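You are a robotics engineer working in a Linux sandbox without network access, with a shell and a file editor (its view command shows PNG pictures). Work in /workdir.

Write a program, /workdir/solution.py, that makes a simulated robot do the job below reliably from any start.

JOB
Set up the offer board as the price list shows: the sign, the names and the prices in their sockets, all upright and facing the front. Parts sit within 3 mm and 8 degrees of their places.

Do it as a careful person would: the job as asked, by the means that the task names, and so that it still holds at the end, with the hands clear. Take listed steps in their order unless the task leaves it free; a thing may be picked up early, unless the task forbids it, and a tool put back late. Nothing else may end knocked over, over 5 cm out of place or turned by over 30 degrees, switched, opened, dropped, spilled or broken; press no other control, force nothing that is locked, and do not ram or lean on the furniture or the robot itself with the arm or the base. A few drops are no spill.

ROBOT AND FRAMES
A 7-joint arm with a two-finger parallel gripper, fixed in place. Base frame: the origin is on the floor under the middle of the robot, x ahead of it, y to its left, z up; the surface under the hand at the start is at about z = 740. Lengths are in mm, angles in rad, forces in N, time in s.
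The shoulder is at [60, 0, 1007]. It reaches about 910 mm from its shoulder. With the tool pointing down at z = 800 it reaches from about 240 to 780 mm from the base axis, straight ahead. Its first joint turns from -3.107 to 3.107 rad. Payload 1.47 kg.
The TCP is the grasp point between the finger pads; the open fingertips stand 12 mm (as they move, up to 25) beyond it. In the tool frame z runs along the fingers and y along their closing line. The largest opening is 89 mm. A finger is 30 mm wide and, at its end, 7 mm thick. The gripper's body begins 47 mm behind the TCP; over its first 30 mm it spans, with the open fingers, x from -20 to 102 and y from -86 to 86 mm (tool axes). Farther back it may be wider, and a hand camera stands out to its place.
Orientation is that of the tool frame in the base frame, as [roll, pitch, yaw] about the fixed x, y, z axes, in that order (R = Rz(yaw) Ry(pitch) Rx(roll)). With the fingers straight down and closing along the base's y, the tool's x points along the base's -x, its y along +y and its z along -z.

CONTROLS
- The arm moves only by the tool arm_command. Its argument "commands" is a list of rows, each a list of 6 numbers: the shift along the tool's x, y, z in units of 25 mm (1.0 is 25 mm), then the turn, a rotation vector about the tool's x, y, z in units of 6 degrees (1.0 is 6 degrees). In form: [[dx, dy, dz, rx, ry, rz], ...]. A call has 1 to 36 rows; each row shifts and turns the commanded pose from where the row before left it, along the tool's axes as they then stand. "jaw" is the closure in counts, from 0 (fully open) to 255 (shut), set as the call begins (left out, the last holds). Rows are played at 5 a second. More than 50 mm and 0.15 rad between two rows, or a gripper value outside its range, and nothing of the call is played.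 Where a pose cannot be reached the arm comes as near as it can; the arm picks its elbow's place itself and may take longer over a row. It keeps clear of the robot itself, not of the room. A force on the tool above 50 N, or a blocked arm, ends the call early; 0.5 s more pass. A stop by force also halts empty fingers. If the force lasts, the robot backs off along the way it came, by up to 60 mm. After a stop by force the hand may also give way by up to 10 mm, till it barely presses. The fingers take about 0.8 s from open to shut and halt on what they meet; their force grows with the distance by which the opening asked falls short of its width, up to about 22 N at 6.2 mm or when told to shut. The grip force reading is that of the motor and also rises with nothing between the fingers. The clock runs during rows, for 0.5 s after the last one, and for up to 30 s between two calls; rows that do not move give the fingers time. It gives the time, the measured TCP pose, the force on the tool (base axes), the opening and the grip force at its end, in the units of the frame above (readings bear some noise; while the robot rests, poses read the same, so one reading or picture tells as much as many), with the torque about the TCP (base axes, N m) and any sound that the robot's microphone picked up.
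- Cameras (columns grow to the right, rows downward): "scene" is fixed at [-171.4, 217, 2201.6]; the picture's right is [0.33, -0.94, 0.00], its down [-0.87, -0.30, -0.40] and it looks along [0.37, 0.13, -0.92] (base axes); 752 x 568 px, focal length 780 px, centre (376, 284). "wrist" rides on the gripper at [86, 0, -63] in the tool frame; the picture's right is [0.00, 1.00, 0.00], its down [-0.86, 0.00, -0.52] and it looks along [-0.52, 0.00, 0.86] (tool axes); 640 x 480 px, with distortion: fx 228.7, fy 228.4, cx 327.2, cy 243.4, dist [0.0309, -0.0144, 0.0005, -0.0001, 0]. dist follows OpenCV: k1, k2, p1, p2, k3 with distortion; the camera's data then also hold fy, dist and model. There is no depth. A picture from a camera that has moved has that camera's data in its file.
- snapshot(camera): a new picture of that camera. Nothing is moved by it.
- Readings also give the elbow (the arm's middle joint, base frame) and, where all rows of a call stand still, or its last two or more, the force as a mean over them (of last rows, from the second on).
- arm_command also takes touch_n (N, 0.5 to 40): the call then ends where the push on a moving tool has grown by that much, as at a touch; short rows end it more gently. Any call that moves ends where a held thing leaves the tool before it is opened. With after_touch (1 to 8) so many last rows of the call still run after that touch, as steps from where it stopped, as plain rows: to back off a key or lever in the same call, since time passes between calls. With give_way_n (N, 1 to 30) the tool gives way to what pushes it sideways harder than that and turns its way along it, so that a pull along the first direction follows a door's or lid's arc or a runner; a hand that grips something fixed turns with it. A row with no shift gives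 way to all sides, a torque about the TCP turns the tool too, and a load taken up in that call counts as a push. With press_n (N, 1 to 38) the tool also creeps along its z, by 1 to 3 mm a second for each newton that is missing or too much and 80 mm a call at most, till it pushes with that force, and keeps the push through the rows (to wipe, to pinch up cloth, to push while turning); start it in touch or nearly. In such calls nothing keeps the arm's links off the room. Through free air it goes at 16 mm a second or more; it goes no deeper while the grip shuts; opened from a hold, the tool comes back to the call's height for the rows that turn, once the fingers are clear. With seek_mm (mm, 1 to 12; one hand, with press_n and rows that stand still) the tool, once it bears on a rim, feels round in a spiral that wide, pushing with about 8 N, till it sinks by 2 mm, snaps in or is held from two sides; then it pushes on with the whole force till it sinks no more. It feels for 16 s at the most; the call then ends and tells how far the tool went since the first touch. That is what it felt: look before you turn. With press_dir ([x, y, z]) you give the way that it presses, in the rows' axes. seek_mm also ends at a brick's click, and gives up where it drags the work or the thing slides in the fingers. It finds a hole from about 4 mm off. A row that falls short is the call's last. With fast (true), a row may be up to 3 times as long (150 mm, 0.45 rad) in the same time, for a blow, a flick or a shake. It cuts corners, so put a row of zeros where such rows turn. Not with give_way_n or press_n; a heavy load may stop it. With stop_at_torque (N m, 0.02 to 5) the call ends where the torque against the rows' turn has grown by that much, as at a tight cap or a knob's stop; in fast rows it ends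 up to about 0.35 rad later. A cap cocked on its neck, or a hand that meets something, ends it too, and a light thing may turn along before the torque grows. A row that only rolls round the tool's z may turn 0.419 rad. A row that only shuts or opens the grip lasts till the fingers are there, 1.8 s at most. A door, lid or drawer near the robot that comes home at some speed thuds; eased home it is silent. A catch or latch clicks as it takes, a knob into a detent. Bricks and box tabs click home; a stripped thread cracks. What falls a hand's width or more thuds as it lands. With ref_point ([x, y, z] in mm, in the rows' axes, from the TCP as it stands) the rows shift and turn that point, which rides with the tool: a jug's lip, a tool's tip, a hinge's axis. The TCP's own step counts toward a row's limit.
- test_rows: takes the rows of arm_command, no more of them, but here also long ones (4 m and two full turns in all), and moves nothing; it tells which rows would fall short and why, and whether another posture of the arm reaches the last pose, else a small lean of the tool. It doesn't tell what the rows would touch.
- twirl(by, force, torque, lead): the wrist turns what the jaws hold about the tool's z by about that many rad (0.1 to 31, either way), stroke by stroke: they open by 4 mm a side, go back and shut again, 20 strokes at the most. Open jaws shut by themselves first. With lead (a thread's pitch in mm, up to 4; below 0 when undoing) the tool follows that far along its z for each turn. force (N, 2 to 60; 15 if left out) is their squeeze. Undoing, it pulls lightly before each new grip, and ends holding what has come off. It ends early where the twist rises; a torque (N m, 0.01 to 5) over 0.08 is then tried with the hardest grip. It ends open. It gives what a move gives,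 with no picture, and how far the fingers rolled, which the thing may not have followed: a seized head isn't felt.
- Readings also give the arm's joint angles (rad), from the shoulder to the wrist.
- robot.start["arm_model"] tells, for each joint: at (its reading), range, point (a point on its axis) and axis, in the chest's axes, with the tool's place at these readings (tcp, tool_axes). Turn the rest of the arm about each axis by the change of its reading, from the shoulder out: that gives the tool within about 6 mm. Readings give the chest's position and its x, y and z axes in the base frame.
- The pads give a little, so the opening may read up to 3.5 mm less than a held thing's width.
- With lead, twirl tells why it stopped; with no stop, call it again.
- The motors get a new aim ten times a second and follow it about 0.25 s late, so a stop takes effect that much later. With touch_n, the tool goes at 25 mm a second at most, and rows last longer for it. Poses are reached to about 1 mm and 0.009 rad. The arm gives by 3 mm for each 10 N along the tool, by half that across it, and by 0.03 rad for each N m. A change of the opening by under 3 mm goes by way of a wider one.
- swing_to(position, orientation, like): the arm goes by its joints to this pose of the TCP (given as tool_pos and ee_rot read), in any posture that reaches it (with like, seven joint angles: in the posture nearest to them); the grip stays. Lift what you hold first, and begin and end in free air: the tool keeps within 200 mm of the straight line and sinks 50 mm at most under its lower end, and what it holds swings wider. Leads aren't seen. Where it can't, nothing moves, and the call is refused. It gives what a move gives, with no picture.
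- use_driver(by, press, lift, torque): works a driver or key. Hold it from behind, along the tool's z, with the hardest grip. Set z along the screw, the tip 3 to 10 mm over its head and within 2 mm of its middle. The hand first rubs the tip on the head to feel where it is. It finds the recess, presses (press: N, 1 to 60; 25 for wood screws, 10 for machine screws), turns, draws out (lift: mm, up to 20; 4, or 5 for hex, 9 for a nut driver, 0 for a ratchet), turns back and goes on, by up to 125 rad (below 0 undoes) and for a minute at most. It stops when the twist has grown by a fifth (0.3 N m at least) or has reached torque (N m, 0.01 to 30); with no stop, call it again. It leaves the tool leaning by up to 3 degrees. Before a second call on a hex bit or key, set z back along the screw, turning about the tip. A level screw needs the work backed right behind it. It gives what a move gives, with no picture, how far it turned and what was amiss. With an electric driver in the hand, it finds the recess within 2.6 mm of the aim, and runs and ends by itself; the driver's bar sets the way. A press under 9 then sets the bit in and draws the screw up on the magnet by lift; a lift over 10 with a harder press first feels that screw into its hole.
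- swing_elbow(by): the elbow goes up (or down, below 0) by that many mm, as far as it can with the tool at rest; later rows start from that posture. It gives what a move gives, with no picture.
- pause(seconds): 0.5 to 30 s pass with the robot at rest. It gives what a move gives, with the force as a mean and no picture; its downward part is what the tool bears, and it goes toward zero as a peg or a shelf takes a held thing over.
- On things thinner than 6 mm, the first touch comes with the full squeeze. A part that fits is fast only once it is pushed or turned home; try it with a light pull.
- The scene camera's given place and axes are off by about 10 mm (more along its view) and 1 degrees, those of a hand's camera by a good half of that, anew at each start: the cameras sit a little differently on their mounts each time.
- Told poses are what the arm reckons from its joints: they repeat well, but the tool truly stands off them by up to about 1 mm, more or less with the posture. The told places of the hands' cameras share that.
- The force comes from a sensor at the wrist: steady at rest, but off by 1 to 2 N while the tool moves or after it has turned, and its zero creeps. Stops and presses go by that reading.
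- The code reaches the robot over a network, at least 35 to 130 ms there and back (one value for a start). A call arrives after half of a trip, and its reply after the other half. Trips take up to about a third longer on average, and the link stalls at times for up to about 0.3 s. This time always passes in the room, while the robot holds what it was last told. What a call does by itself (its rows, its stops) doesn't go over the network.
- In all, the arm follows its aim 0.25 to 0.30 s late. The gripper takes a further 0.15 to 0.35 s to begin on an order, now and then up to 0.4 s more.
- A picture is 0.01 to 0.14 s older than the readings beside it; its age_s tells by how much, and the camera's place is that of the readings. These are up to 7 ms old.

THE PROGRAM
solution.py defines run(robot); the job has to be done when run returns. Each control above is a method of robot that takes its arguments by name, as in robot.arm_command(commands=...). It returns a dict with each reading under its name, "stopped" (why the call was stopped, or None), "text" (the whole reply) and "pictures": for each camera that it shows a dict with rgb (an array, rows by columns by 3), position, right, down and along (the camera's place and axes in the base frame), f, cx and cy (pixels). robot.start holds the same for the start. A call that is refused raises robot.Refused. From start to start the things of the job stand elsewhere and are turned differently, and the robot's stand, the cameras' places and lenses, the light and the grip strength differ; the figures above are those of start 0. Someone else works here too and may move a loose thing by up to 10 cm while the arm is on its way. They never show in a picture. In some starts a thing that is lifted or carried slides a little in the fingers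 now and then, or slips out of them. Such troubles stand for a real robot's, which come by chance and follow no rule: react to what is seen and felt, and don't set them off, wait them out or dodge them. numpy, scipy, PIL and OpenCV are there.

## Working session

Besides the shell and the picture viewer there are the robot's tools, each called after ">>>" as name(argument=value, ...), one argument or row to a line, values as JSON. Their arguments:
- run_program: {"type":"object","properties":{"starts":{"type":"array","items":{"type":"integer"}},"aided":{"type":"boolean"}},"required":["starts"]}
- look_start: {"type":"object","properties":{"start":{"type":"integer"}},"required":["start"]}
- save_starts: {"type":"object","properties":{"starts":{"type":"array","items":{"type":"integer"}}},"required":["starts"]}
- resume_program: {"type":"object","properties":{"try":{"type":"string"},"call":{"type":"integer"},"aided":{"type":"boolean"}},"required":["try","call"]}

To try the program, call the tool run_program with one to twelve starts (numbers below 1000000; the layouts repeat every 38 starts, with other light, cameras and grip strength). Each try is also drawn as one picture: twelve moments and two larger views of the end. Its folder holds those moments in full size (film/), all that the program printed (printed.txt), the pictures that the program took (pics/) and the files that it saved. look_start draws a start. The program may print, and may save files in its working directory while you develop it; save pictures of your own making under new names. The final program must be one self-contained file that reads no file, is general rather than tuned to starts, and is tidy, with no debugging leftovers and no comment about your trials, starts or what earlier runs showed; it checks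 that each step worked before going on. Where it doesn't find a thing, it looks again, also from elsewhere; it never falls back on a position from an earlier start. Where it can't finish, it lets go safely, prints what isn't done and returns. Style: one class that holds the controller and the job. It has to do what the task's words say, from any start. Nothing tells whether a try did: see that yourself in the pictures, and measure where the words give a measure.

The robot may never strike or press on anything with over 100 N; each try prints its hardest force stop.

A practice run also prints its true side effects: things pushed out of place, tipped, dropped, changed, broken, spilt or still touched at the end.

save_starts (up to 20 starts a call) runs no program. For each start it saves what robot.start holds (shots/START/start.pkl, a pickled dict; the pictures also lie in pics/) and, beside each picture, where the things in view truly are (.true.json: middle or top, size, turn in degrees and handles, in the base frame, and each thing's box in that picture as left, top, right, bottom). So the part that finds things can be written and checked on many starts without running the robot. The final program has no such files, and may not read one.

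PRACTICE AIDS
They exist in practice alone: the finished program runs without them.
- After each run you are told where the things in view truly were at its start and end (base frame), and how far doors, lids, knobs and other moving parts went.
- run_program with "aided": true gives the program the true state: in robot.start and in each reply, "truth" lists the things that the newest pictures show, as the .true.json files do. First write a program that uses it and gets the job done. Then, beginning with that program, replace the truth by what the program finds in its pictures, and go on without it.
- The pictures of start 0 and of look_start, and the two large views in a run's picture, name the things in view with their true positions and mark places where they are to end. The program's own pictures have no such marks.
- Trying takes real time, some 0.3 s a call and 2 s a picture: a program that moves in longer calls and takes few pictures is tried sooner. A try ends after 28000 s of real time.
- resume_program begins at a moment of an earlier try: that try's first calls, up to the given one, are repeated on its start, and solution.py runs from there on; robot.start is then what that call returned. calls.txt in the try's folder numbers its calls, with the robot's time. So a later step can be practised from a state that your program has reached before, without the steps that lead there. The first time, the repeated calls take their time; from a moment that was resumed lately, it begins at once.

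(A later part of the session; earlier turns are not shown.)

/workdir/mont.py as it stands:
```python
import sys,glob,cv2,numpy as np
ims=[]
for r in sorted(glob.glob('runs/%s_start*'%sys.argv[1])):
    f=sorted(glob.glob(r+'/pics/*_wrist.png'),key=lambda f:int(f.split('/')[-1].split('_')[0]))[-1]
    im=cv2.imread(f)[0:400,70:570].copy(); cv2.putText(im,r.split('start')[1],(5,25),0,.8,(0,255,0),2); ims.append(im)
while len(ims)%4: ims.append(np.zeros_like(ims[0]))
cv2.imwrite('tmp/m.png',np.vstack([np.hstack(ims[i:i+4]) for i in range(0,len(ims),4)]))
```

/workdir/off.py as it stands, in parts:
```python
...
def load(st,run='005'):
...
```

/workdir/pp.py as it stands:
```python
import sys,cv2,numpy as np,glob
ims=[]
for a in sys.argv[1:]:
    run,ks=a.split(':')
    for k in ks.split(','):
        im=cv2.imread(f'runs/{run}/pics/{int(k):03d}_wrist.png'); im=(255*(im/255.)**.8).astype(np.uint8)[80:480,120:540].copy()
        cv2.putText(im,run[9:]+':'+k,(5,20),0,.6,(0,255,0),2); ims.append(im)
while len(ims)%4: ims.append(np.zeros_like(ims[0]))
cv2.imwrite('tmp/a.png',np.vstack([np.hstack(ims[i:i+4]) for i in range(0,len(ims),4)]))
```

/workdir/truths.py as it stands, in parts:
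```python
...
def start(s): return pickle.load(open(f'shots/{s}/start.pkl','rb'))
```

```bash
cd /workdir && sed -n 900,1222p src/40_job.py
```

```text
            if sum(apart(self.tool, station)) > 25:
                self.travel(station)
            else:
                self.move(station, station)
            self.look()
            if part.label != label or not any(part is other for other in self.parts):
                self.misses.append(station)
                return None
            move = self.plan(part, socket)
            if move is None or sum(apart(self.tool, backed(move.tool, 70))) < 25:
                break
        return move

    def pick(self, part, move):
        station = backed(move.tool, 70)
        if sum(apart(self.tool, station)) > 25:
            self.travel(station)
        self.set_opening(move.opening)
        self.move(backed(move.tool, 55))
        self.misses.append(move.tool)
        if self.move(move.tool, stride=5, touch_n=6) and apart(self.tool, move.tool)[0] > 2.5:
            self.move(station, stride=15)
            raise RuntimeError("the fingers met something on the way to the part")
        self.set_opening(0)
        self.forget(part)
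        self.log("picked", self.reading["grip_width"], move.width)  # DEV
        excess = self.reading["grip_width"] - move.width
        if not -5 < excess < (11 if move.socket is None else 2):
            self.lose(part)
            self.set_opening(move.opening)
            self.move(station, stride=15)
            raise RuntimeError("the part is not between the pads")
        self.misses.clear()
        part.in_hand = np.linalg.inv(move.grip) if excess < 2 else np.linalg.inv(self.tool) @ part.pose
        part.width, self.held = move.width, part
        part.propped, part.socket, part.looks = False, None, 0
        self.move(shifted(self.tool, 25 * Z), stride=12)

    def check_hold(self, view):
        """Measures how the part lies in the fingers: it may have slid down or turned between the pads."""
        part, image = self.held, shade(view, PLAIN_CHANNELS[self.held.kind])
        closing, pads = abs(part.in_hand[1, :3]), pose(15 * Z)
        fingers = [(frame, half - 0.8) for frame, half in hand_boxes(max(part.width, view.opening) + 1, view.tool)[:10]]
        bare = Record(**{**vars(view), "valid": view.framed})
        spread = np.r_[1 - 0.85 * closing, 0.002 + HALF[part.kind].max() / 2500 * closing]
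        best = 0.5
        for slide, angle in itertools.product((0, 3, 6, 10, 15, 21, 28), (0, -8, 8, -18, 18)):
            turned = pads @ pose(axes=turn(Y, angle)) @ np.linalg.inv(pads) @ part.in_hand
            start = view.tool @ shifted(turned, -slide * view.tool[2, :3] * (1, 0, 1))
            frame, support, count = fit_pose(start, [bare], [image], lambda _, frame: held_edges(bare, frame, part.kind, fingers),
                                             spread, (4, 3, 2, 1.5))
            merit = support - 0.003 * slide - 0.2 * (angle != 0) / (1 + (part.kind != "digit"))
            if merit > best and count > 12:
                best, in_hand = merit, np.linalg.inv(view.tool) @ frame
        if best > 0.5:
            self.log("  hold", round(best, 2), (in_hand - part.in_hand)[:3, 3], round(apart(in_hand, part.in_hand)[1], 1))  # DEV
            part.in_hand = in_hand
        else:  # DEV
            self.log("  hold UNSEEN")  # DEV

    def holding(self, frame, rise=0.0):
        """The tool's pose that holds the part so far above a pose."""
        return shifted(frame, rise * Z) @ np.linalg.inv(self.held.in_hand)

    def height_over(self, target):
        return (self.tool @ self.held.in_hand - target)[2, 3]

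    def line_up(self, socket):
        """Holds the part above its socket. Gives the pose to lower it to, as the last picture shows the board."""
        for _ in range(4):
            self.travel(self.holding(self.entry_pose(socket), 70), descend=False)
            view = self.look()
            self.check_hold(view)
            if view.board is None:
                view = self.overview()
                self.travel(self.holding(self.entry_pose(socket), 70), descend=False)
            seat = self.entry_pose(socket, view.board)
            if not self.fits(self.holding(seat)[None], np.array([self.held.width + 4]), self.obstacles(), 0, SLACK)[0]:
                self.misfits.append(self.holding(seat))
                raise RuntimeError("the part cannot be set in as it is held")
            self.log("  line up", step_between(self.tool, self.holding(seat)) * [1, 1, 1, 57, 57, 57], "lean", round(57 * seat[2, 1], 1))  # DEV
            if np.linalg.norm((self.holding(seat) - self.tool)[:2, 3]) < 40:
                return seat
        raise RuntimeError("the part could not be lined up with its socket")

    def lower(self, target, rim):
        """Lowers the held part onto a target by touch."""
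        self.move(self.holding(target, max(self.height_over(target), rim + 22)), stride=20)
        if not self.move(self.holding(target, rim + 5), stride=5, touch_n=5):
            self.move(self.holding(target, -5), stride=2.5, touch_n=7)
        self.log("  lowered", round(self.height_over(target), 1), step_between(self.holding(target), self.tool)[:2])  # DEV

    def probe(self, socket, seat):
        """Where the part bears on the rim, looks again and feels for the opening round about. Tells whether it went in."""
        depth, view = SOCKETS[socket][4], self.look(kinds=())
        self.check_hold(view)
        if apart(seat, self.entry_pose(socket))[0] > 5:
            return False
        seat, tried = self.entry_pose(socket, view.board), [self.tool]
        for x, y in PROBES:
            aim = seat @ pose((x, y, 0))
            if not SEATED < self.height_over(seat) < depth + 5:
                break
            if all(np.linalg.norm((self.holding(aim) - tool)[:2, 3]) > 0.8 for tool in tried):
                self.move(shifted(self.tool, 3 * Z), self.holding(aim, depth + 3), self.holding(aim, depth + 3))
                self.move(self.holding(aim, -5), stride=2.5, touch_n=7)
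                self.log("  probed", x, y, round(self.height_over(seat), 1))  # DEV
        return self.height_over(seat) <= SEATED

    def release(self):
        part, self.held = self.held, None
        part.pose, part.distance = levelled(self.tool @ part.in_hand), 300
        self.parts.append(part)
        self.set_opening(max(part.width, self.reading["grip_width"]) + 8)
        self.move(backed(self.tool, 30), backed(self.tool, 70), stride=15)
        return part

    def insert(self, socket):
        """Sets the held part into its socket, lets go and looks whether it sits there."""
        for _ in range(2):
            seat = self.line_up(socket)
            self.lower(seat, SOCKETS[socket][4])
            if self.height_over(seat) < 2 or self.probe(socket, seat):
                part = self.release()
                self.seat(part, socket)
                if (self.shows(self.look(), part) or 0) < 0.87:
                    self.doubt(part)
                return
            self.move(shifted(self.tool, 15 * Z), stride=12)
        self.misfits.append(self.holding(seat))
        self.strays += [(kind, seat[:3, 3]) for kind in ("name", "digit")]
        raise RuntimeError("the part does not go into its socket")

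    def seat(self, part, socket):
        part.socket, part.pose, part.propped = socket, self.socket_pose(socket), False

    def in_place(self, frame, socket):
        corners = CORNERS * HALF[SOCKETS[socket][0]]
        return abs(apply(frame, corners) - apply(self.socket_pose(socket), corners)).max() < SEATED

    def doubt(self, part):
        """Finds out afresh how a part lies that was thought to be seated."""
        self.forget(part)
        self.set_opening(max(self.opening, 40))
        found = self.pinpoint(part.kind, part.pose[:3, 3])
        if found is None:
            self.lose(part)
        elif found.label is None and any(self.in_place(found.pose @ flip, part.socket) for flip in FLIPS):
            self.forget(found)
            self.parts.append(part)

    def stand_down(self, target):
        """Stands the held part on the table or in a tray. If it does not land as expected, it is looked for anew."""
        self.travel(self.holding(target, 25), descend=False)
        self.check_hold(self.look())
        if self.room_for(self.held.kind, target, self.part_boxes()) < 5:
            raise RuntimeError("another part stands where this one is to be put down")
        self.lower(target, 0)
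        gap = abs(self.height_over(target))
        if gap > HALF[self.held.kind][2] + 5:
            self.strays += [(kind, target[:3, 3]) for kind in ("name", "digit")]
            raise RuntimeError("something is in the way where the part is to be put down")
        part = self.release()
        if gap > 5:
            self.lose(part)

    def put_down(self):
        """Stands the held part on a free place, whichever way up the grip allows."""
        part = self.held
        for axes in RESTS:
            for stop in self.stops(part, axes, self.tool[:3, 3]):
                if self.fits(self.holding(stop)[None], np.array([part.width + 8]), self.obstacles())[0]:
                    return self.stand_down(stop)
        raise RuntimeError("there is no place to put the part down")

    def carry(self, part, socket):
        """Makes the next move with a part, after a look at any place it is to be stood on. Tells whether there is one."""
        move = self.plan(part, socket)
        if move is None:
            return False
        if move.socket is None:
            self.set_opening(OPEN)
            self.look_at(move.target[:3, 3], Z, 300)
        move = self.approach(part, socket, move)
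        if move is not None:
            self.log("move", self.show(move.tool), "open", round(move.opening), "to", move.socket,  # DEV
                     self.show(move.target) if move.socket is None else "", "grip", move.grip[:3, 3])  # DEV
            self.pick(part, move)
            if move.socket is None:
                self.stand_down(move.target)
            else:
                self.insert(socket)
        return True

    def push(self, part, slide):
        """Slides a part with the shut fingers, as far as it goes easily. Tells whether they can get at it."""
        stroke = self.stroke(part, slide)
        if stroke is None:
            return False
        first, last = stroke
        self.log("PUSH", slide @ self.board[:3, :3], self.show(first))  # DEV
        self.set_opening(0)
        self.travel(shifted(first, 70 * Z))
        self.misses.append(first)
        if not self.move(first, stride=5, touch_n=5):
            self.misses.append(pose(part.pose[:3, 3] + 30 * unit(slide)))
            self.move(last, stride=4, touch_n=4)
        self.log("  pushed to", apart(self.tool, last)[0])  # DEV
        part.pose = shifted(part.pose, (self.tool - first)[:3, 3] * (1, 1, 0))
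        self.lose(part)
        back = shifted(self.tool, -3 * unit(slide))
        self.move(back, shifted(back, 70 * Z), stride=15)
        return True

    def loosen(self, part):
        """Makes room round a part that the fingers cannot take: slides it along or takes a neighbour away."""
        slides, costs = self.slides(part), all_grips(part.kind).costs + self.resting_costs(part.kind, part.pose)
        self.log("LOOSEN", len(slides))  # DEV
        for slide in slides:
            if next(self.takes(part, shifted(part.pose, slide), costs), None) and self.push(part, slide):
                return
        others = [other for other in self.parts if other is not part and other.label in self.wanted]
        gaps = [self.room_for(other.kind, other.pose, [(part.pose, HALF[part.kind])]) for other in others]
        if any(self.carry(others[index], None) for index in np.argsort(gaps) if gaps[index] < 25):
            return
        part.stuck = not any(self.push(part, slide) for slide in reversed(slides))

    def serve(self, socket):
        """Makes one move towards filling a socket."""
        part = self.find(SOCKETS[socket][0], self.wanted[socket])
        self.log("serve", socket, part.label, self.show(part.pose))  # DEV
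        homes = [home for home in (socket, *range(len(SOCKETS))) if self.wanted[home] == part.label and not self.seated(home)]
        for home in homes:
            if self.in_place(part.pose, home):
                return self.seat(part, home)
        others = self.part_boxes(part) + peg_boxes(self.board)
        homes = [home for home in homes if self.room_for(part.kind, self.socket_pose(home), others) > 0]
        if not self.carry(part, homes[0] if homes else None):
            self.loosen(part)

    def recover(self):
        """After a mishap: rises, puts down what is still held, and looks at what lies below."""
        below = np.r_[self.tool[:2, 3], self.table_z]
        if self.held is None:
            self.set_opening(max(self.opening, 12))
        self.move(shifted(self.tool, 30 * Z), stride=15)
        if self.held is not None:
            self.put_down()
        elif not self.strays:
            self.look_at(below, Z, 300)

    def fill(self, socket):
        """Works at a socket till it is filled, and tells whether it is."""
        self.misfits = []
        for _ in range(15):
            try:
                if self.held is not None:
                    self.put_down()
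                self.serve(socket)
            except LookupError as trouble:
                self.log("NOT FOUND", traceback.format_exc()[-300:])  # DEV
                print(f"'{self.wanted[socket]}': {trouble}")
                break
            except Exception as mishap:
                print(f"'{self.wanted[socket]}': {mishap}")
                self.log("MISHAP", mishap, self.show(self.tool), "" if type(mishap) is RuntimeError else traceback.format_exc())  # DEV
                with contextlib.suppress(RuntimeError, self.robot.Refused):
                    self.recover()
            if self.seated(socket):
                return True
        return False

    def fill_all(self):
        """Fills the sockets from the lowest step up, also those that had to be emptied again on the way."""
        failed = []
        for _ in range(3 * len(SOCKETS)):
            socket = next((socket for socket in range(len(SOCKETS)) if not self.seated(socket) and socket not in failed), None)
            if socket is not None and not self.fill(socket):
                failed.append(socket)

    def inspect(self):
        """Looks the board over from the front; a part that does not show in its socket is looked at closely."""
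        self.set_opening(OPEN)
        above, views = self.overview().tool, []
        for part in [part for part in self.parts if part.socket is not None]:
            oblique = [view for view in views if unit((view.pose - part.pose)[:3, 3])[2] < 0.94]
            if not any((self.shows(view, part) or 0) > 0.8 for view in oblique):
                views.append(self.look_at(part.pose[:3, 3], self.board[:3, :3] @ (0, -0.6, 1), 230))
                if (self.shows(views[-1], part) or 0) < 0.75:
                    self.doubt(part)
        self.travel(above)

    def let_go(self):
        """Leaves the hand empty and well above the table."""
        with contextlib.suppress(RuntimeError, self.robot.Refused):
            if self.held is not None:
                self.put_down()
        with contextlib.suppress(RuntimeError, self.robot.Refused):
            if self.held is not None:
                self.move(shifted(self.tool, (self.table_z - self.tool[2, 3]) * Z), stride=5, touch_n=5)
                self.release()
            self.move(shifted(self.tool, max(self.table_z + 230 - self.tool[2, 3], 0) * Z), stride=20)

    def run(self):
        sockets = range(len(SOCKETS))
        for _ in range(4):
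            try:
                if None in self.wanted:
                    self.survey()
                self.fill_all()
                self.inspect()
                if all(map(self.seated, sockets)):
                    break
            except Exception as mishap:
                self.log("FATAL", traceback.format_exc())  # DEV
                print(f"Interrupted: {mishap}")
        self.let_go()
        missing = [self.wanted[socket] or f"socket {socket + 1}" for socket in sockets if not self.seated(socket)]
        print(f"Not done: {', '.join(missing)}" if missing else "The offer board is set up.")


def run(robot):
    OfferBoardJob(robot).run()
```

```bash
cd /workdir && python pp.py 043_start355022:303,313,318,323,326,339,342,346 && python - <<'E'
import json
for k in (303,313,318,323,326,339,342,346):
    d=json.load(open(f'runs/043_start355022/pics/{k:03d}_wrist.json'))
    print(k,{a:d[a] for a in d if a in('position','along','time','age_s')})
E
```

```text
303 {'position': [714.0, -66.1, 912.2], 'along': [-0.1745, 0.491, -0.8536], 'age_s': 0.121}
313 {'position': [456.9, 486.3, 1000.0], 'along': [0.3695, -0.368, -0.8533], 'age_s': 0.131}
318 {'position': [459.7, 485.5, 921.8], 'along': [0.365, -0.3633, -0.8572], 'age_s': 0.14}
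323 {'position': [459.6, 485.1, 986.6], 'along': [0.36, -0.3662, -0.8581], 'age_s': 0.136}
326 {'position': [668.2, 272.5, 947.3], 'along': [0.2923, 0.3837, -0.876], 'age_s': 0.113}
339 {'position': [687.2, 416.3, 1060.7], 'along': [0.0045, -0.0169, -0.9998], 'age_s': 0.139}
342 {'position': [597.5, 436.3, 1024.5], 'along': [-0.0079, -0.0141, -0.9999], 'age_s': 0.139}
346 {'position': [762.1, 432.0, 1090.5], 'along': [-0.0203, -0.0122, -0.9997], 'age_s': 0.141}
```

View /workdir/tmp/a.png

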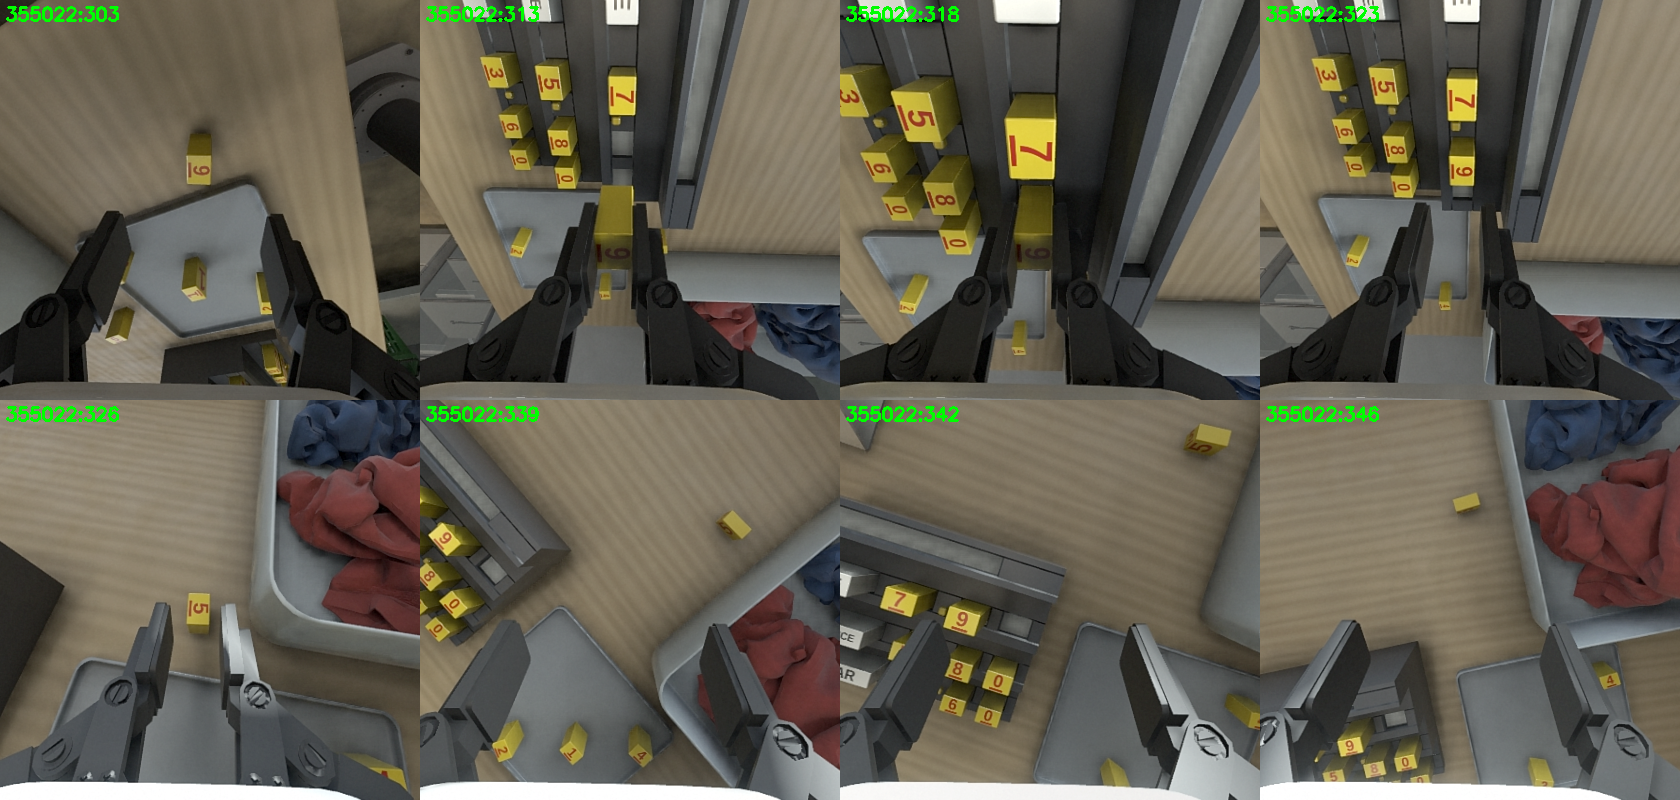

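```bash
cd /workdir && for d in runs/043_*; do echo "$d: $(tr '\n' '|' < $d/printed.txt | cut -c1-300)  $(tail -1 $d/calls.txt)"; done; python mont.py 043; cat vu.py; head -c 900 ends2.txt; echo; grep -l "slipped" runs/0[2-4]*/printed.txt | wc -l; ls -d runs/0[2-4]* | wc -l
```

```text
runs/043_start20010: The offer board is set up.|  433 777.3 s arm_command
runs/043_start355022: '5': the part slipped out of the fingers|'5': it was not found where the fingers can take it|'5': it was not found where the fingers can take it|'5': it was not found where the fingers can take it|'5': it was not found where the fingers can take it|Not done: 5|  477 804.9 s arm_command
runs/043_start418278: The offer board is set up.|  342 596.1 s arm_command
runs/043_start506154: The offer board is set up.|  333 595.0 s arm_command
runs/043_start529361: The offer board is set up.|  306 554.3 s arm_command
runs/043_start62801: The offer board is set up.|  314 560.6 s arm_command
runs/043_start698857: The offer board is set up.|  305 555.4 s arm_command
runs/043_start779545: The offer board is set up.|  342 609.7 s arm_command
runs/043_start791103: '0': the part slipped out of the fingers|The offer board is set up.|  464 921.2 s arm_command
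runs/043_start94577: The offer board is set up.|  328 605.1 s arm_command
"""measures typed-in end truth (board, then sign soy 7 9 5 oyster 5 8 0 sugar 3 6 0 as x y z yaw) against the sockets"""
import sys,numpy as np
ORDER=['sign','soy','7','9','5','oyster','5','8','0','sugar','3','6','0']
W=['sugar','3','6','0','oyster','5','8','0','soy','7','9','5','sign']
S=[(x,-81+58*k,767+32*k) for k in range(3) for x in (-74,12,64,104)]+[(0,87,874)]
for line in open(sys.argv[1]):
    start,b,*parts=line.strip().split(';'); bx,by,yaw=map(float,b.split()); a=np.radians(yaw)
    P=np.array([p.split() for p in parts],float); assert len(P)==13; worst=[0,0]
    for w,(x,y,z) in zip(W,S):
        p=np.array([bx+x*np.cos(a)-y*np.sin(a),by+x*np.sin(a)+y*np.cos(a),z])
        q=min((q for n,q in zip(ORDER,P) if n==w),key=lambda q:np.linalg.norm(q[:3]-p))
        worst=np.maximum(worst,[np.linalg.norm(q[:3]-p),abs((q[3]-yaw+180)%360-180)])
    print(start,'ok' if worst[0]<3 and worst[1]<8 else 'BAD',worst.round(1))
752483;503 528 -140;559 462 874 -140;582 549 831 -141;517 494 831 -141;477 460 831 -140;479 539 799 -140;546 593 799 -141;446 435 831 -140;440 504 799 -140;409 478 799 -140;509 638 767 -140;442 583 767 -140;403 550 767 -140;371 523 767 -140
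169268;396 373 -132;461 315 874 -131;471 405 831 -132;414 340 831 -131;379 302 831 -132;353 271 831 -132;427 443 799 -132;370 379 799 -131;336 340 799 -132;309 310 799 -132;384 482 767 -131;327 418 767 -132;293 379 767 -132;267 348 767 -132
187862;517 417 43;457 481 874 43;438 392 831 43;502 451 831 42;540 486 831 42;570 513 831 42;477 349 799 42;541 408 799 43;579 444 799 43;648 428 767 43;516 307 767 42;580 365 767 43;619 401 767 43;608 470 799 43
192476;458 109 -93;545 105 874 -93;497 181 831 -93;492 95 831 -93;490 43 831 -93;434 98 799 -93;440 184 799 -93;488 4 831 -93;432 46 799 -93;372 11 767 -93;381 187 767 -93;377 102 767 -93;374 50 767 -93;43
12
116
```

View /workdir/tmp/m.png

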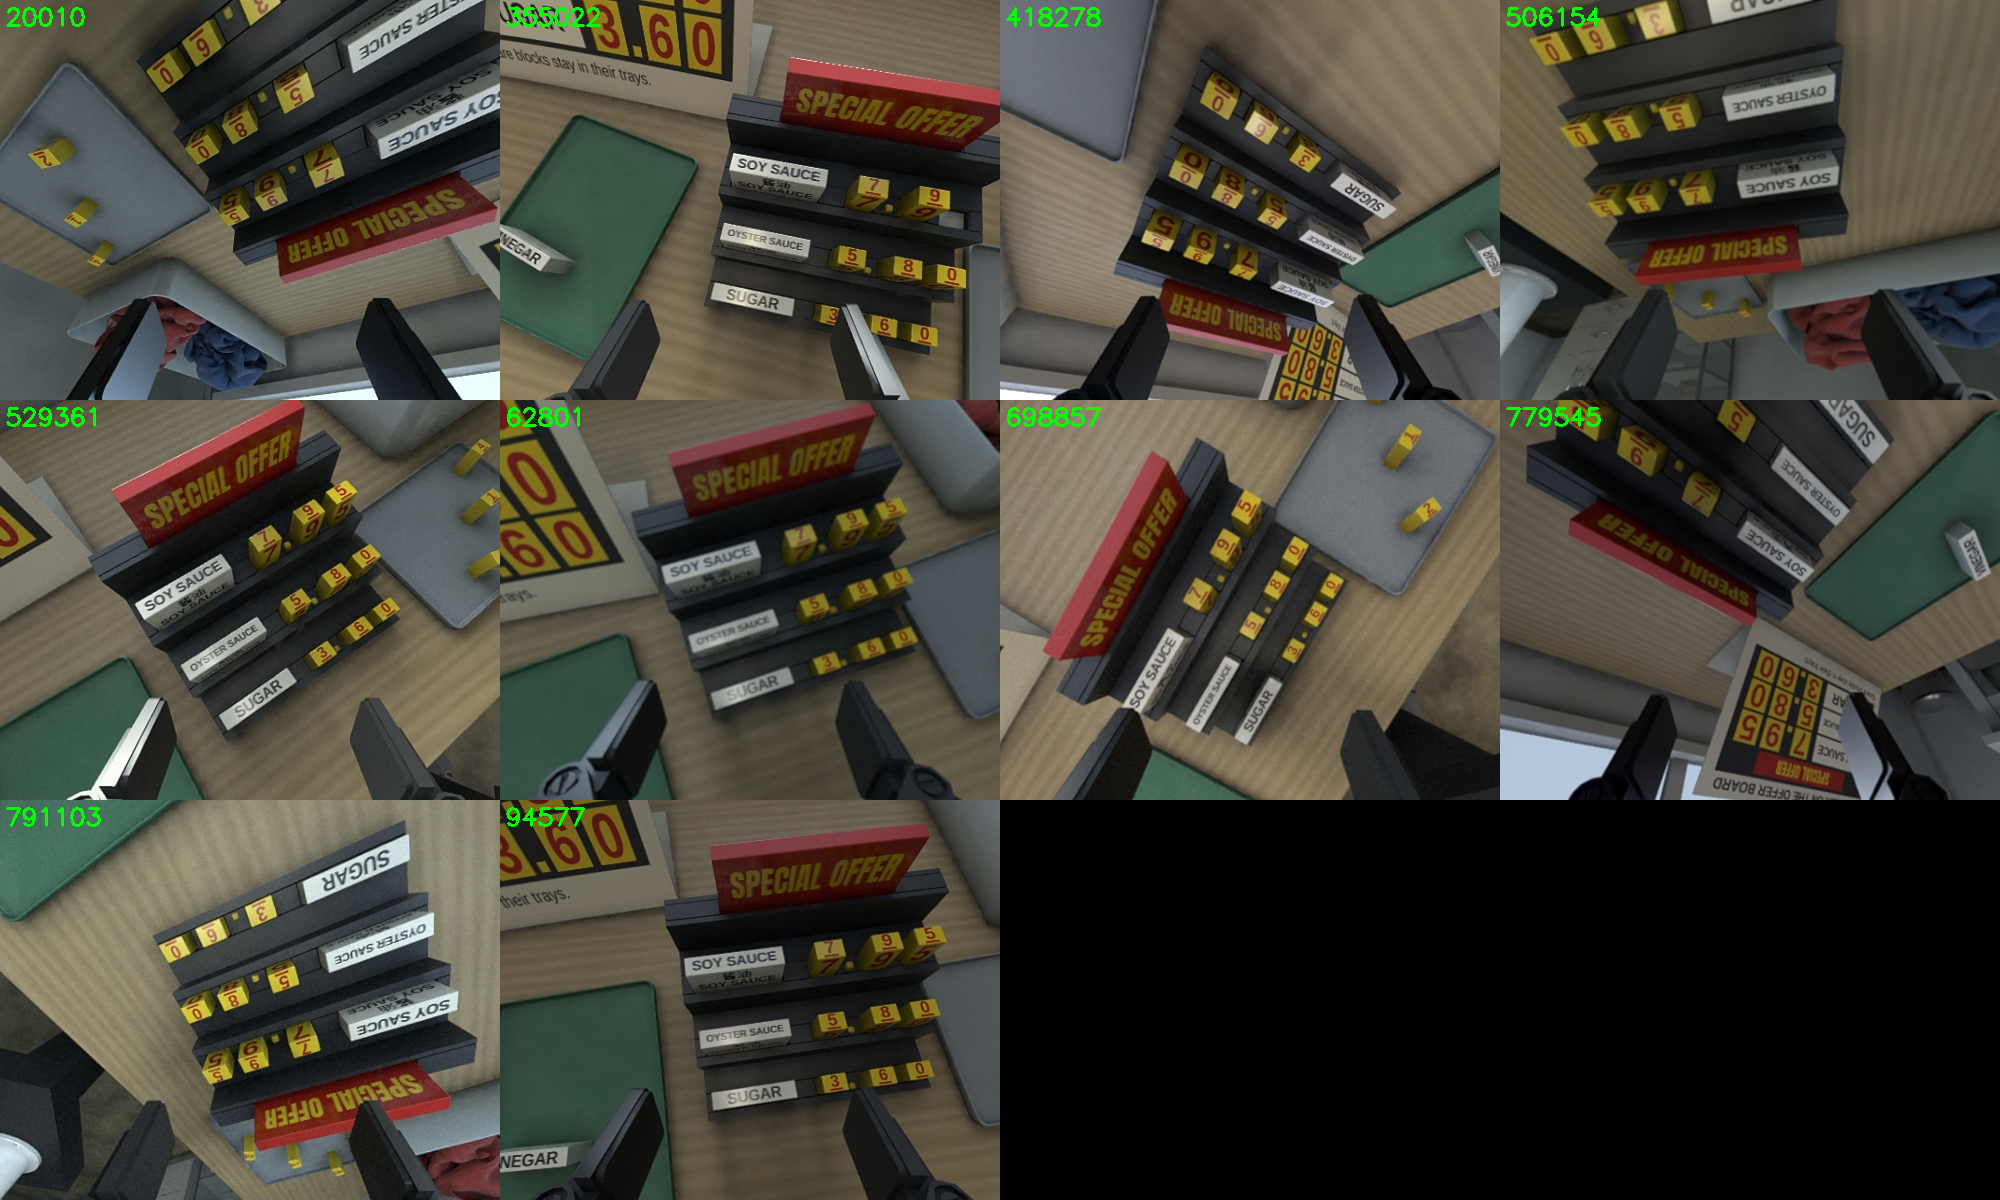

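```bash
cd /workdir && python - <<'E'
import random,glob,re
used={int(re.search(r'start(\d+)',d).group(1)) for d in glob.glob('runs/*start*')}
r=random.SystemRandom(); out=[]
while len(out)<10:
    s=r.randrange(3000,1000000)
    if s not in used and s%38 not in [o%38 for o in out]: out.append(s)
print(out,[s%38 for s in out])
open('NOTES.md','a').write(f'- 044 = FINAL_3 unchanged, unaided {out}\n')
E
```

```text
[793527, 61326, 598292, 290300, 655642, 927434, 949660, 500825, 655395, 906199] [11, 32, 20, 18, 28, 6, 2, 23, 9, 13]
```

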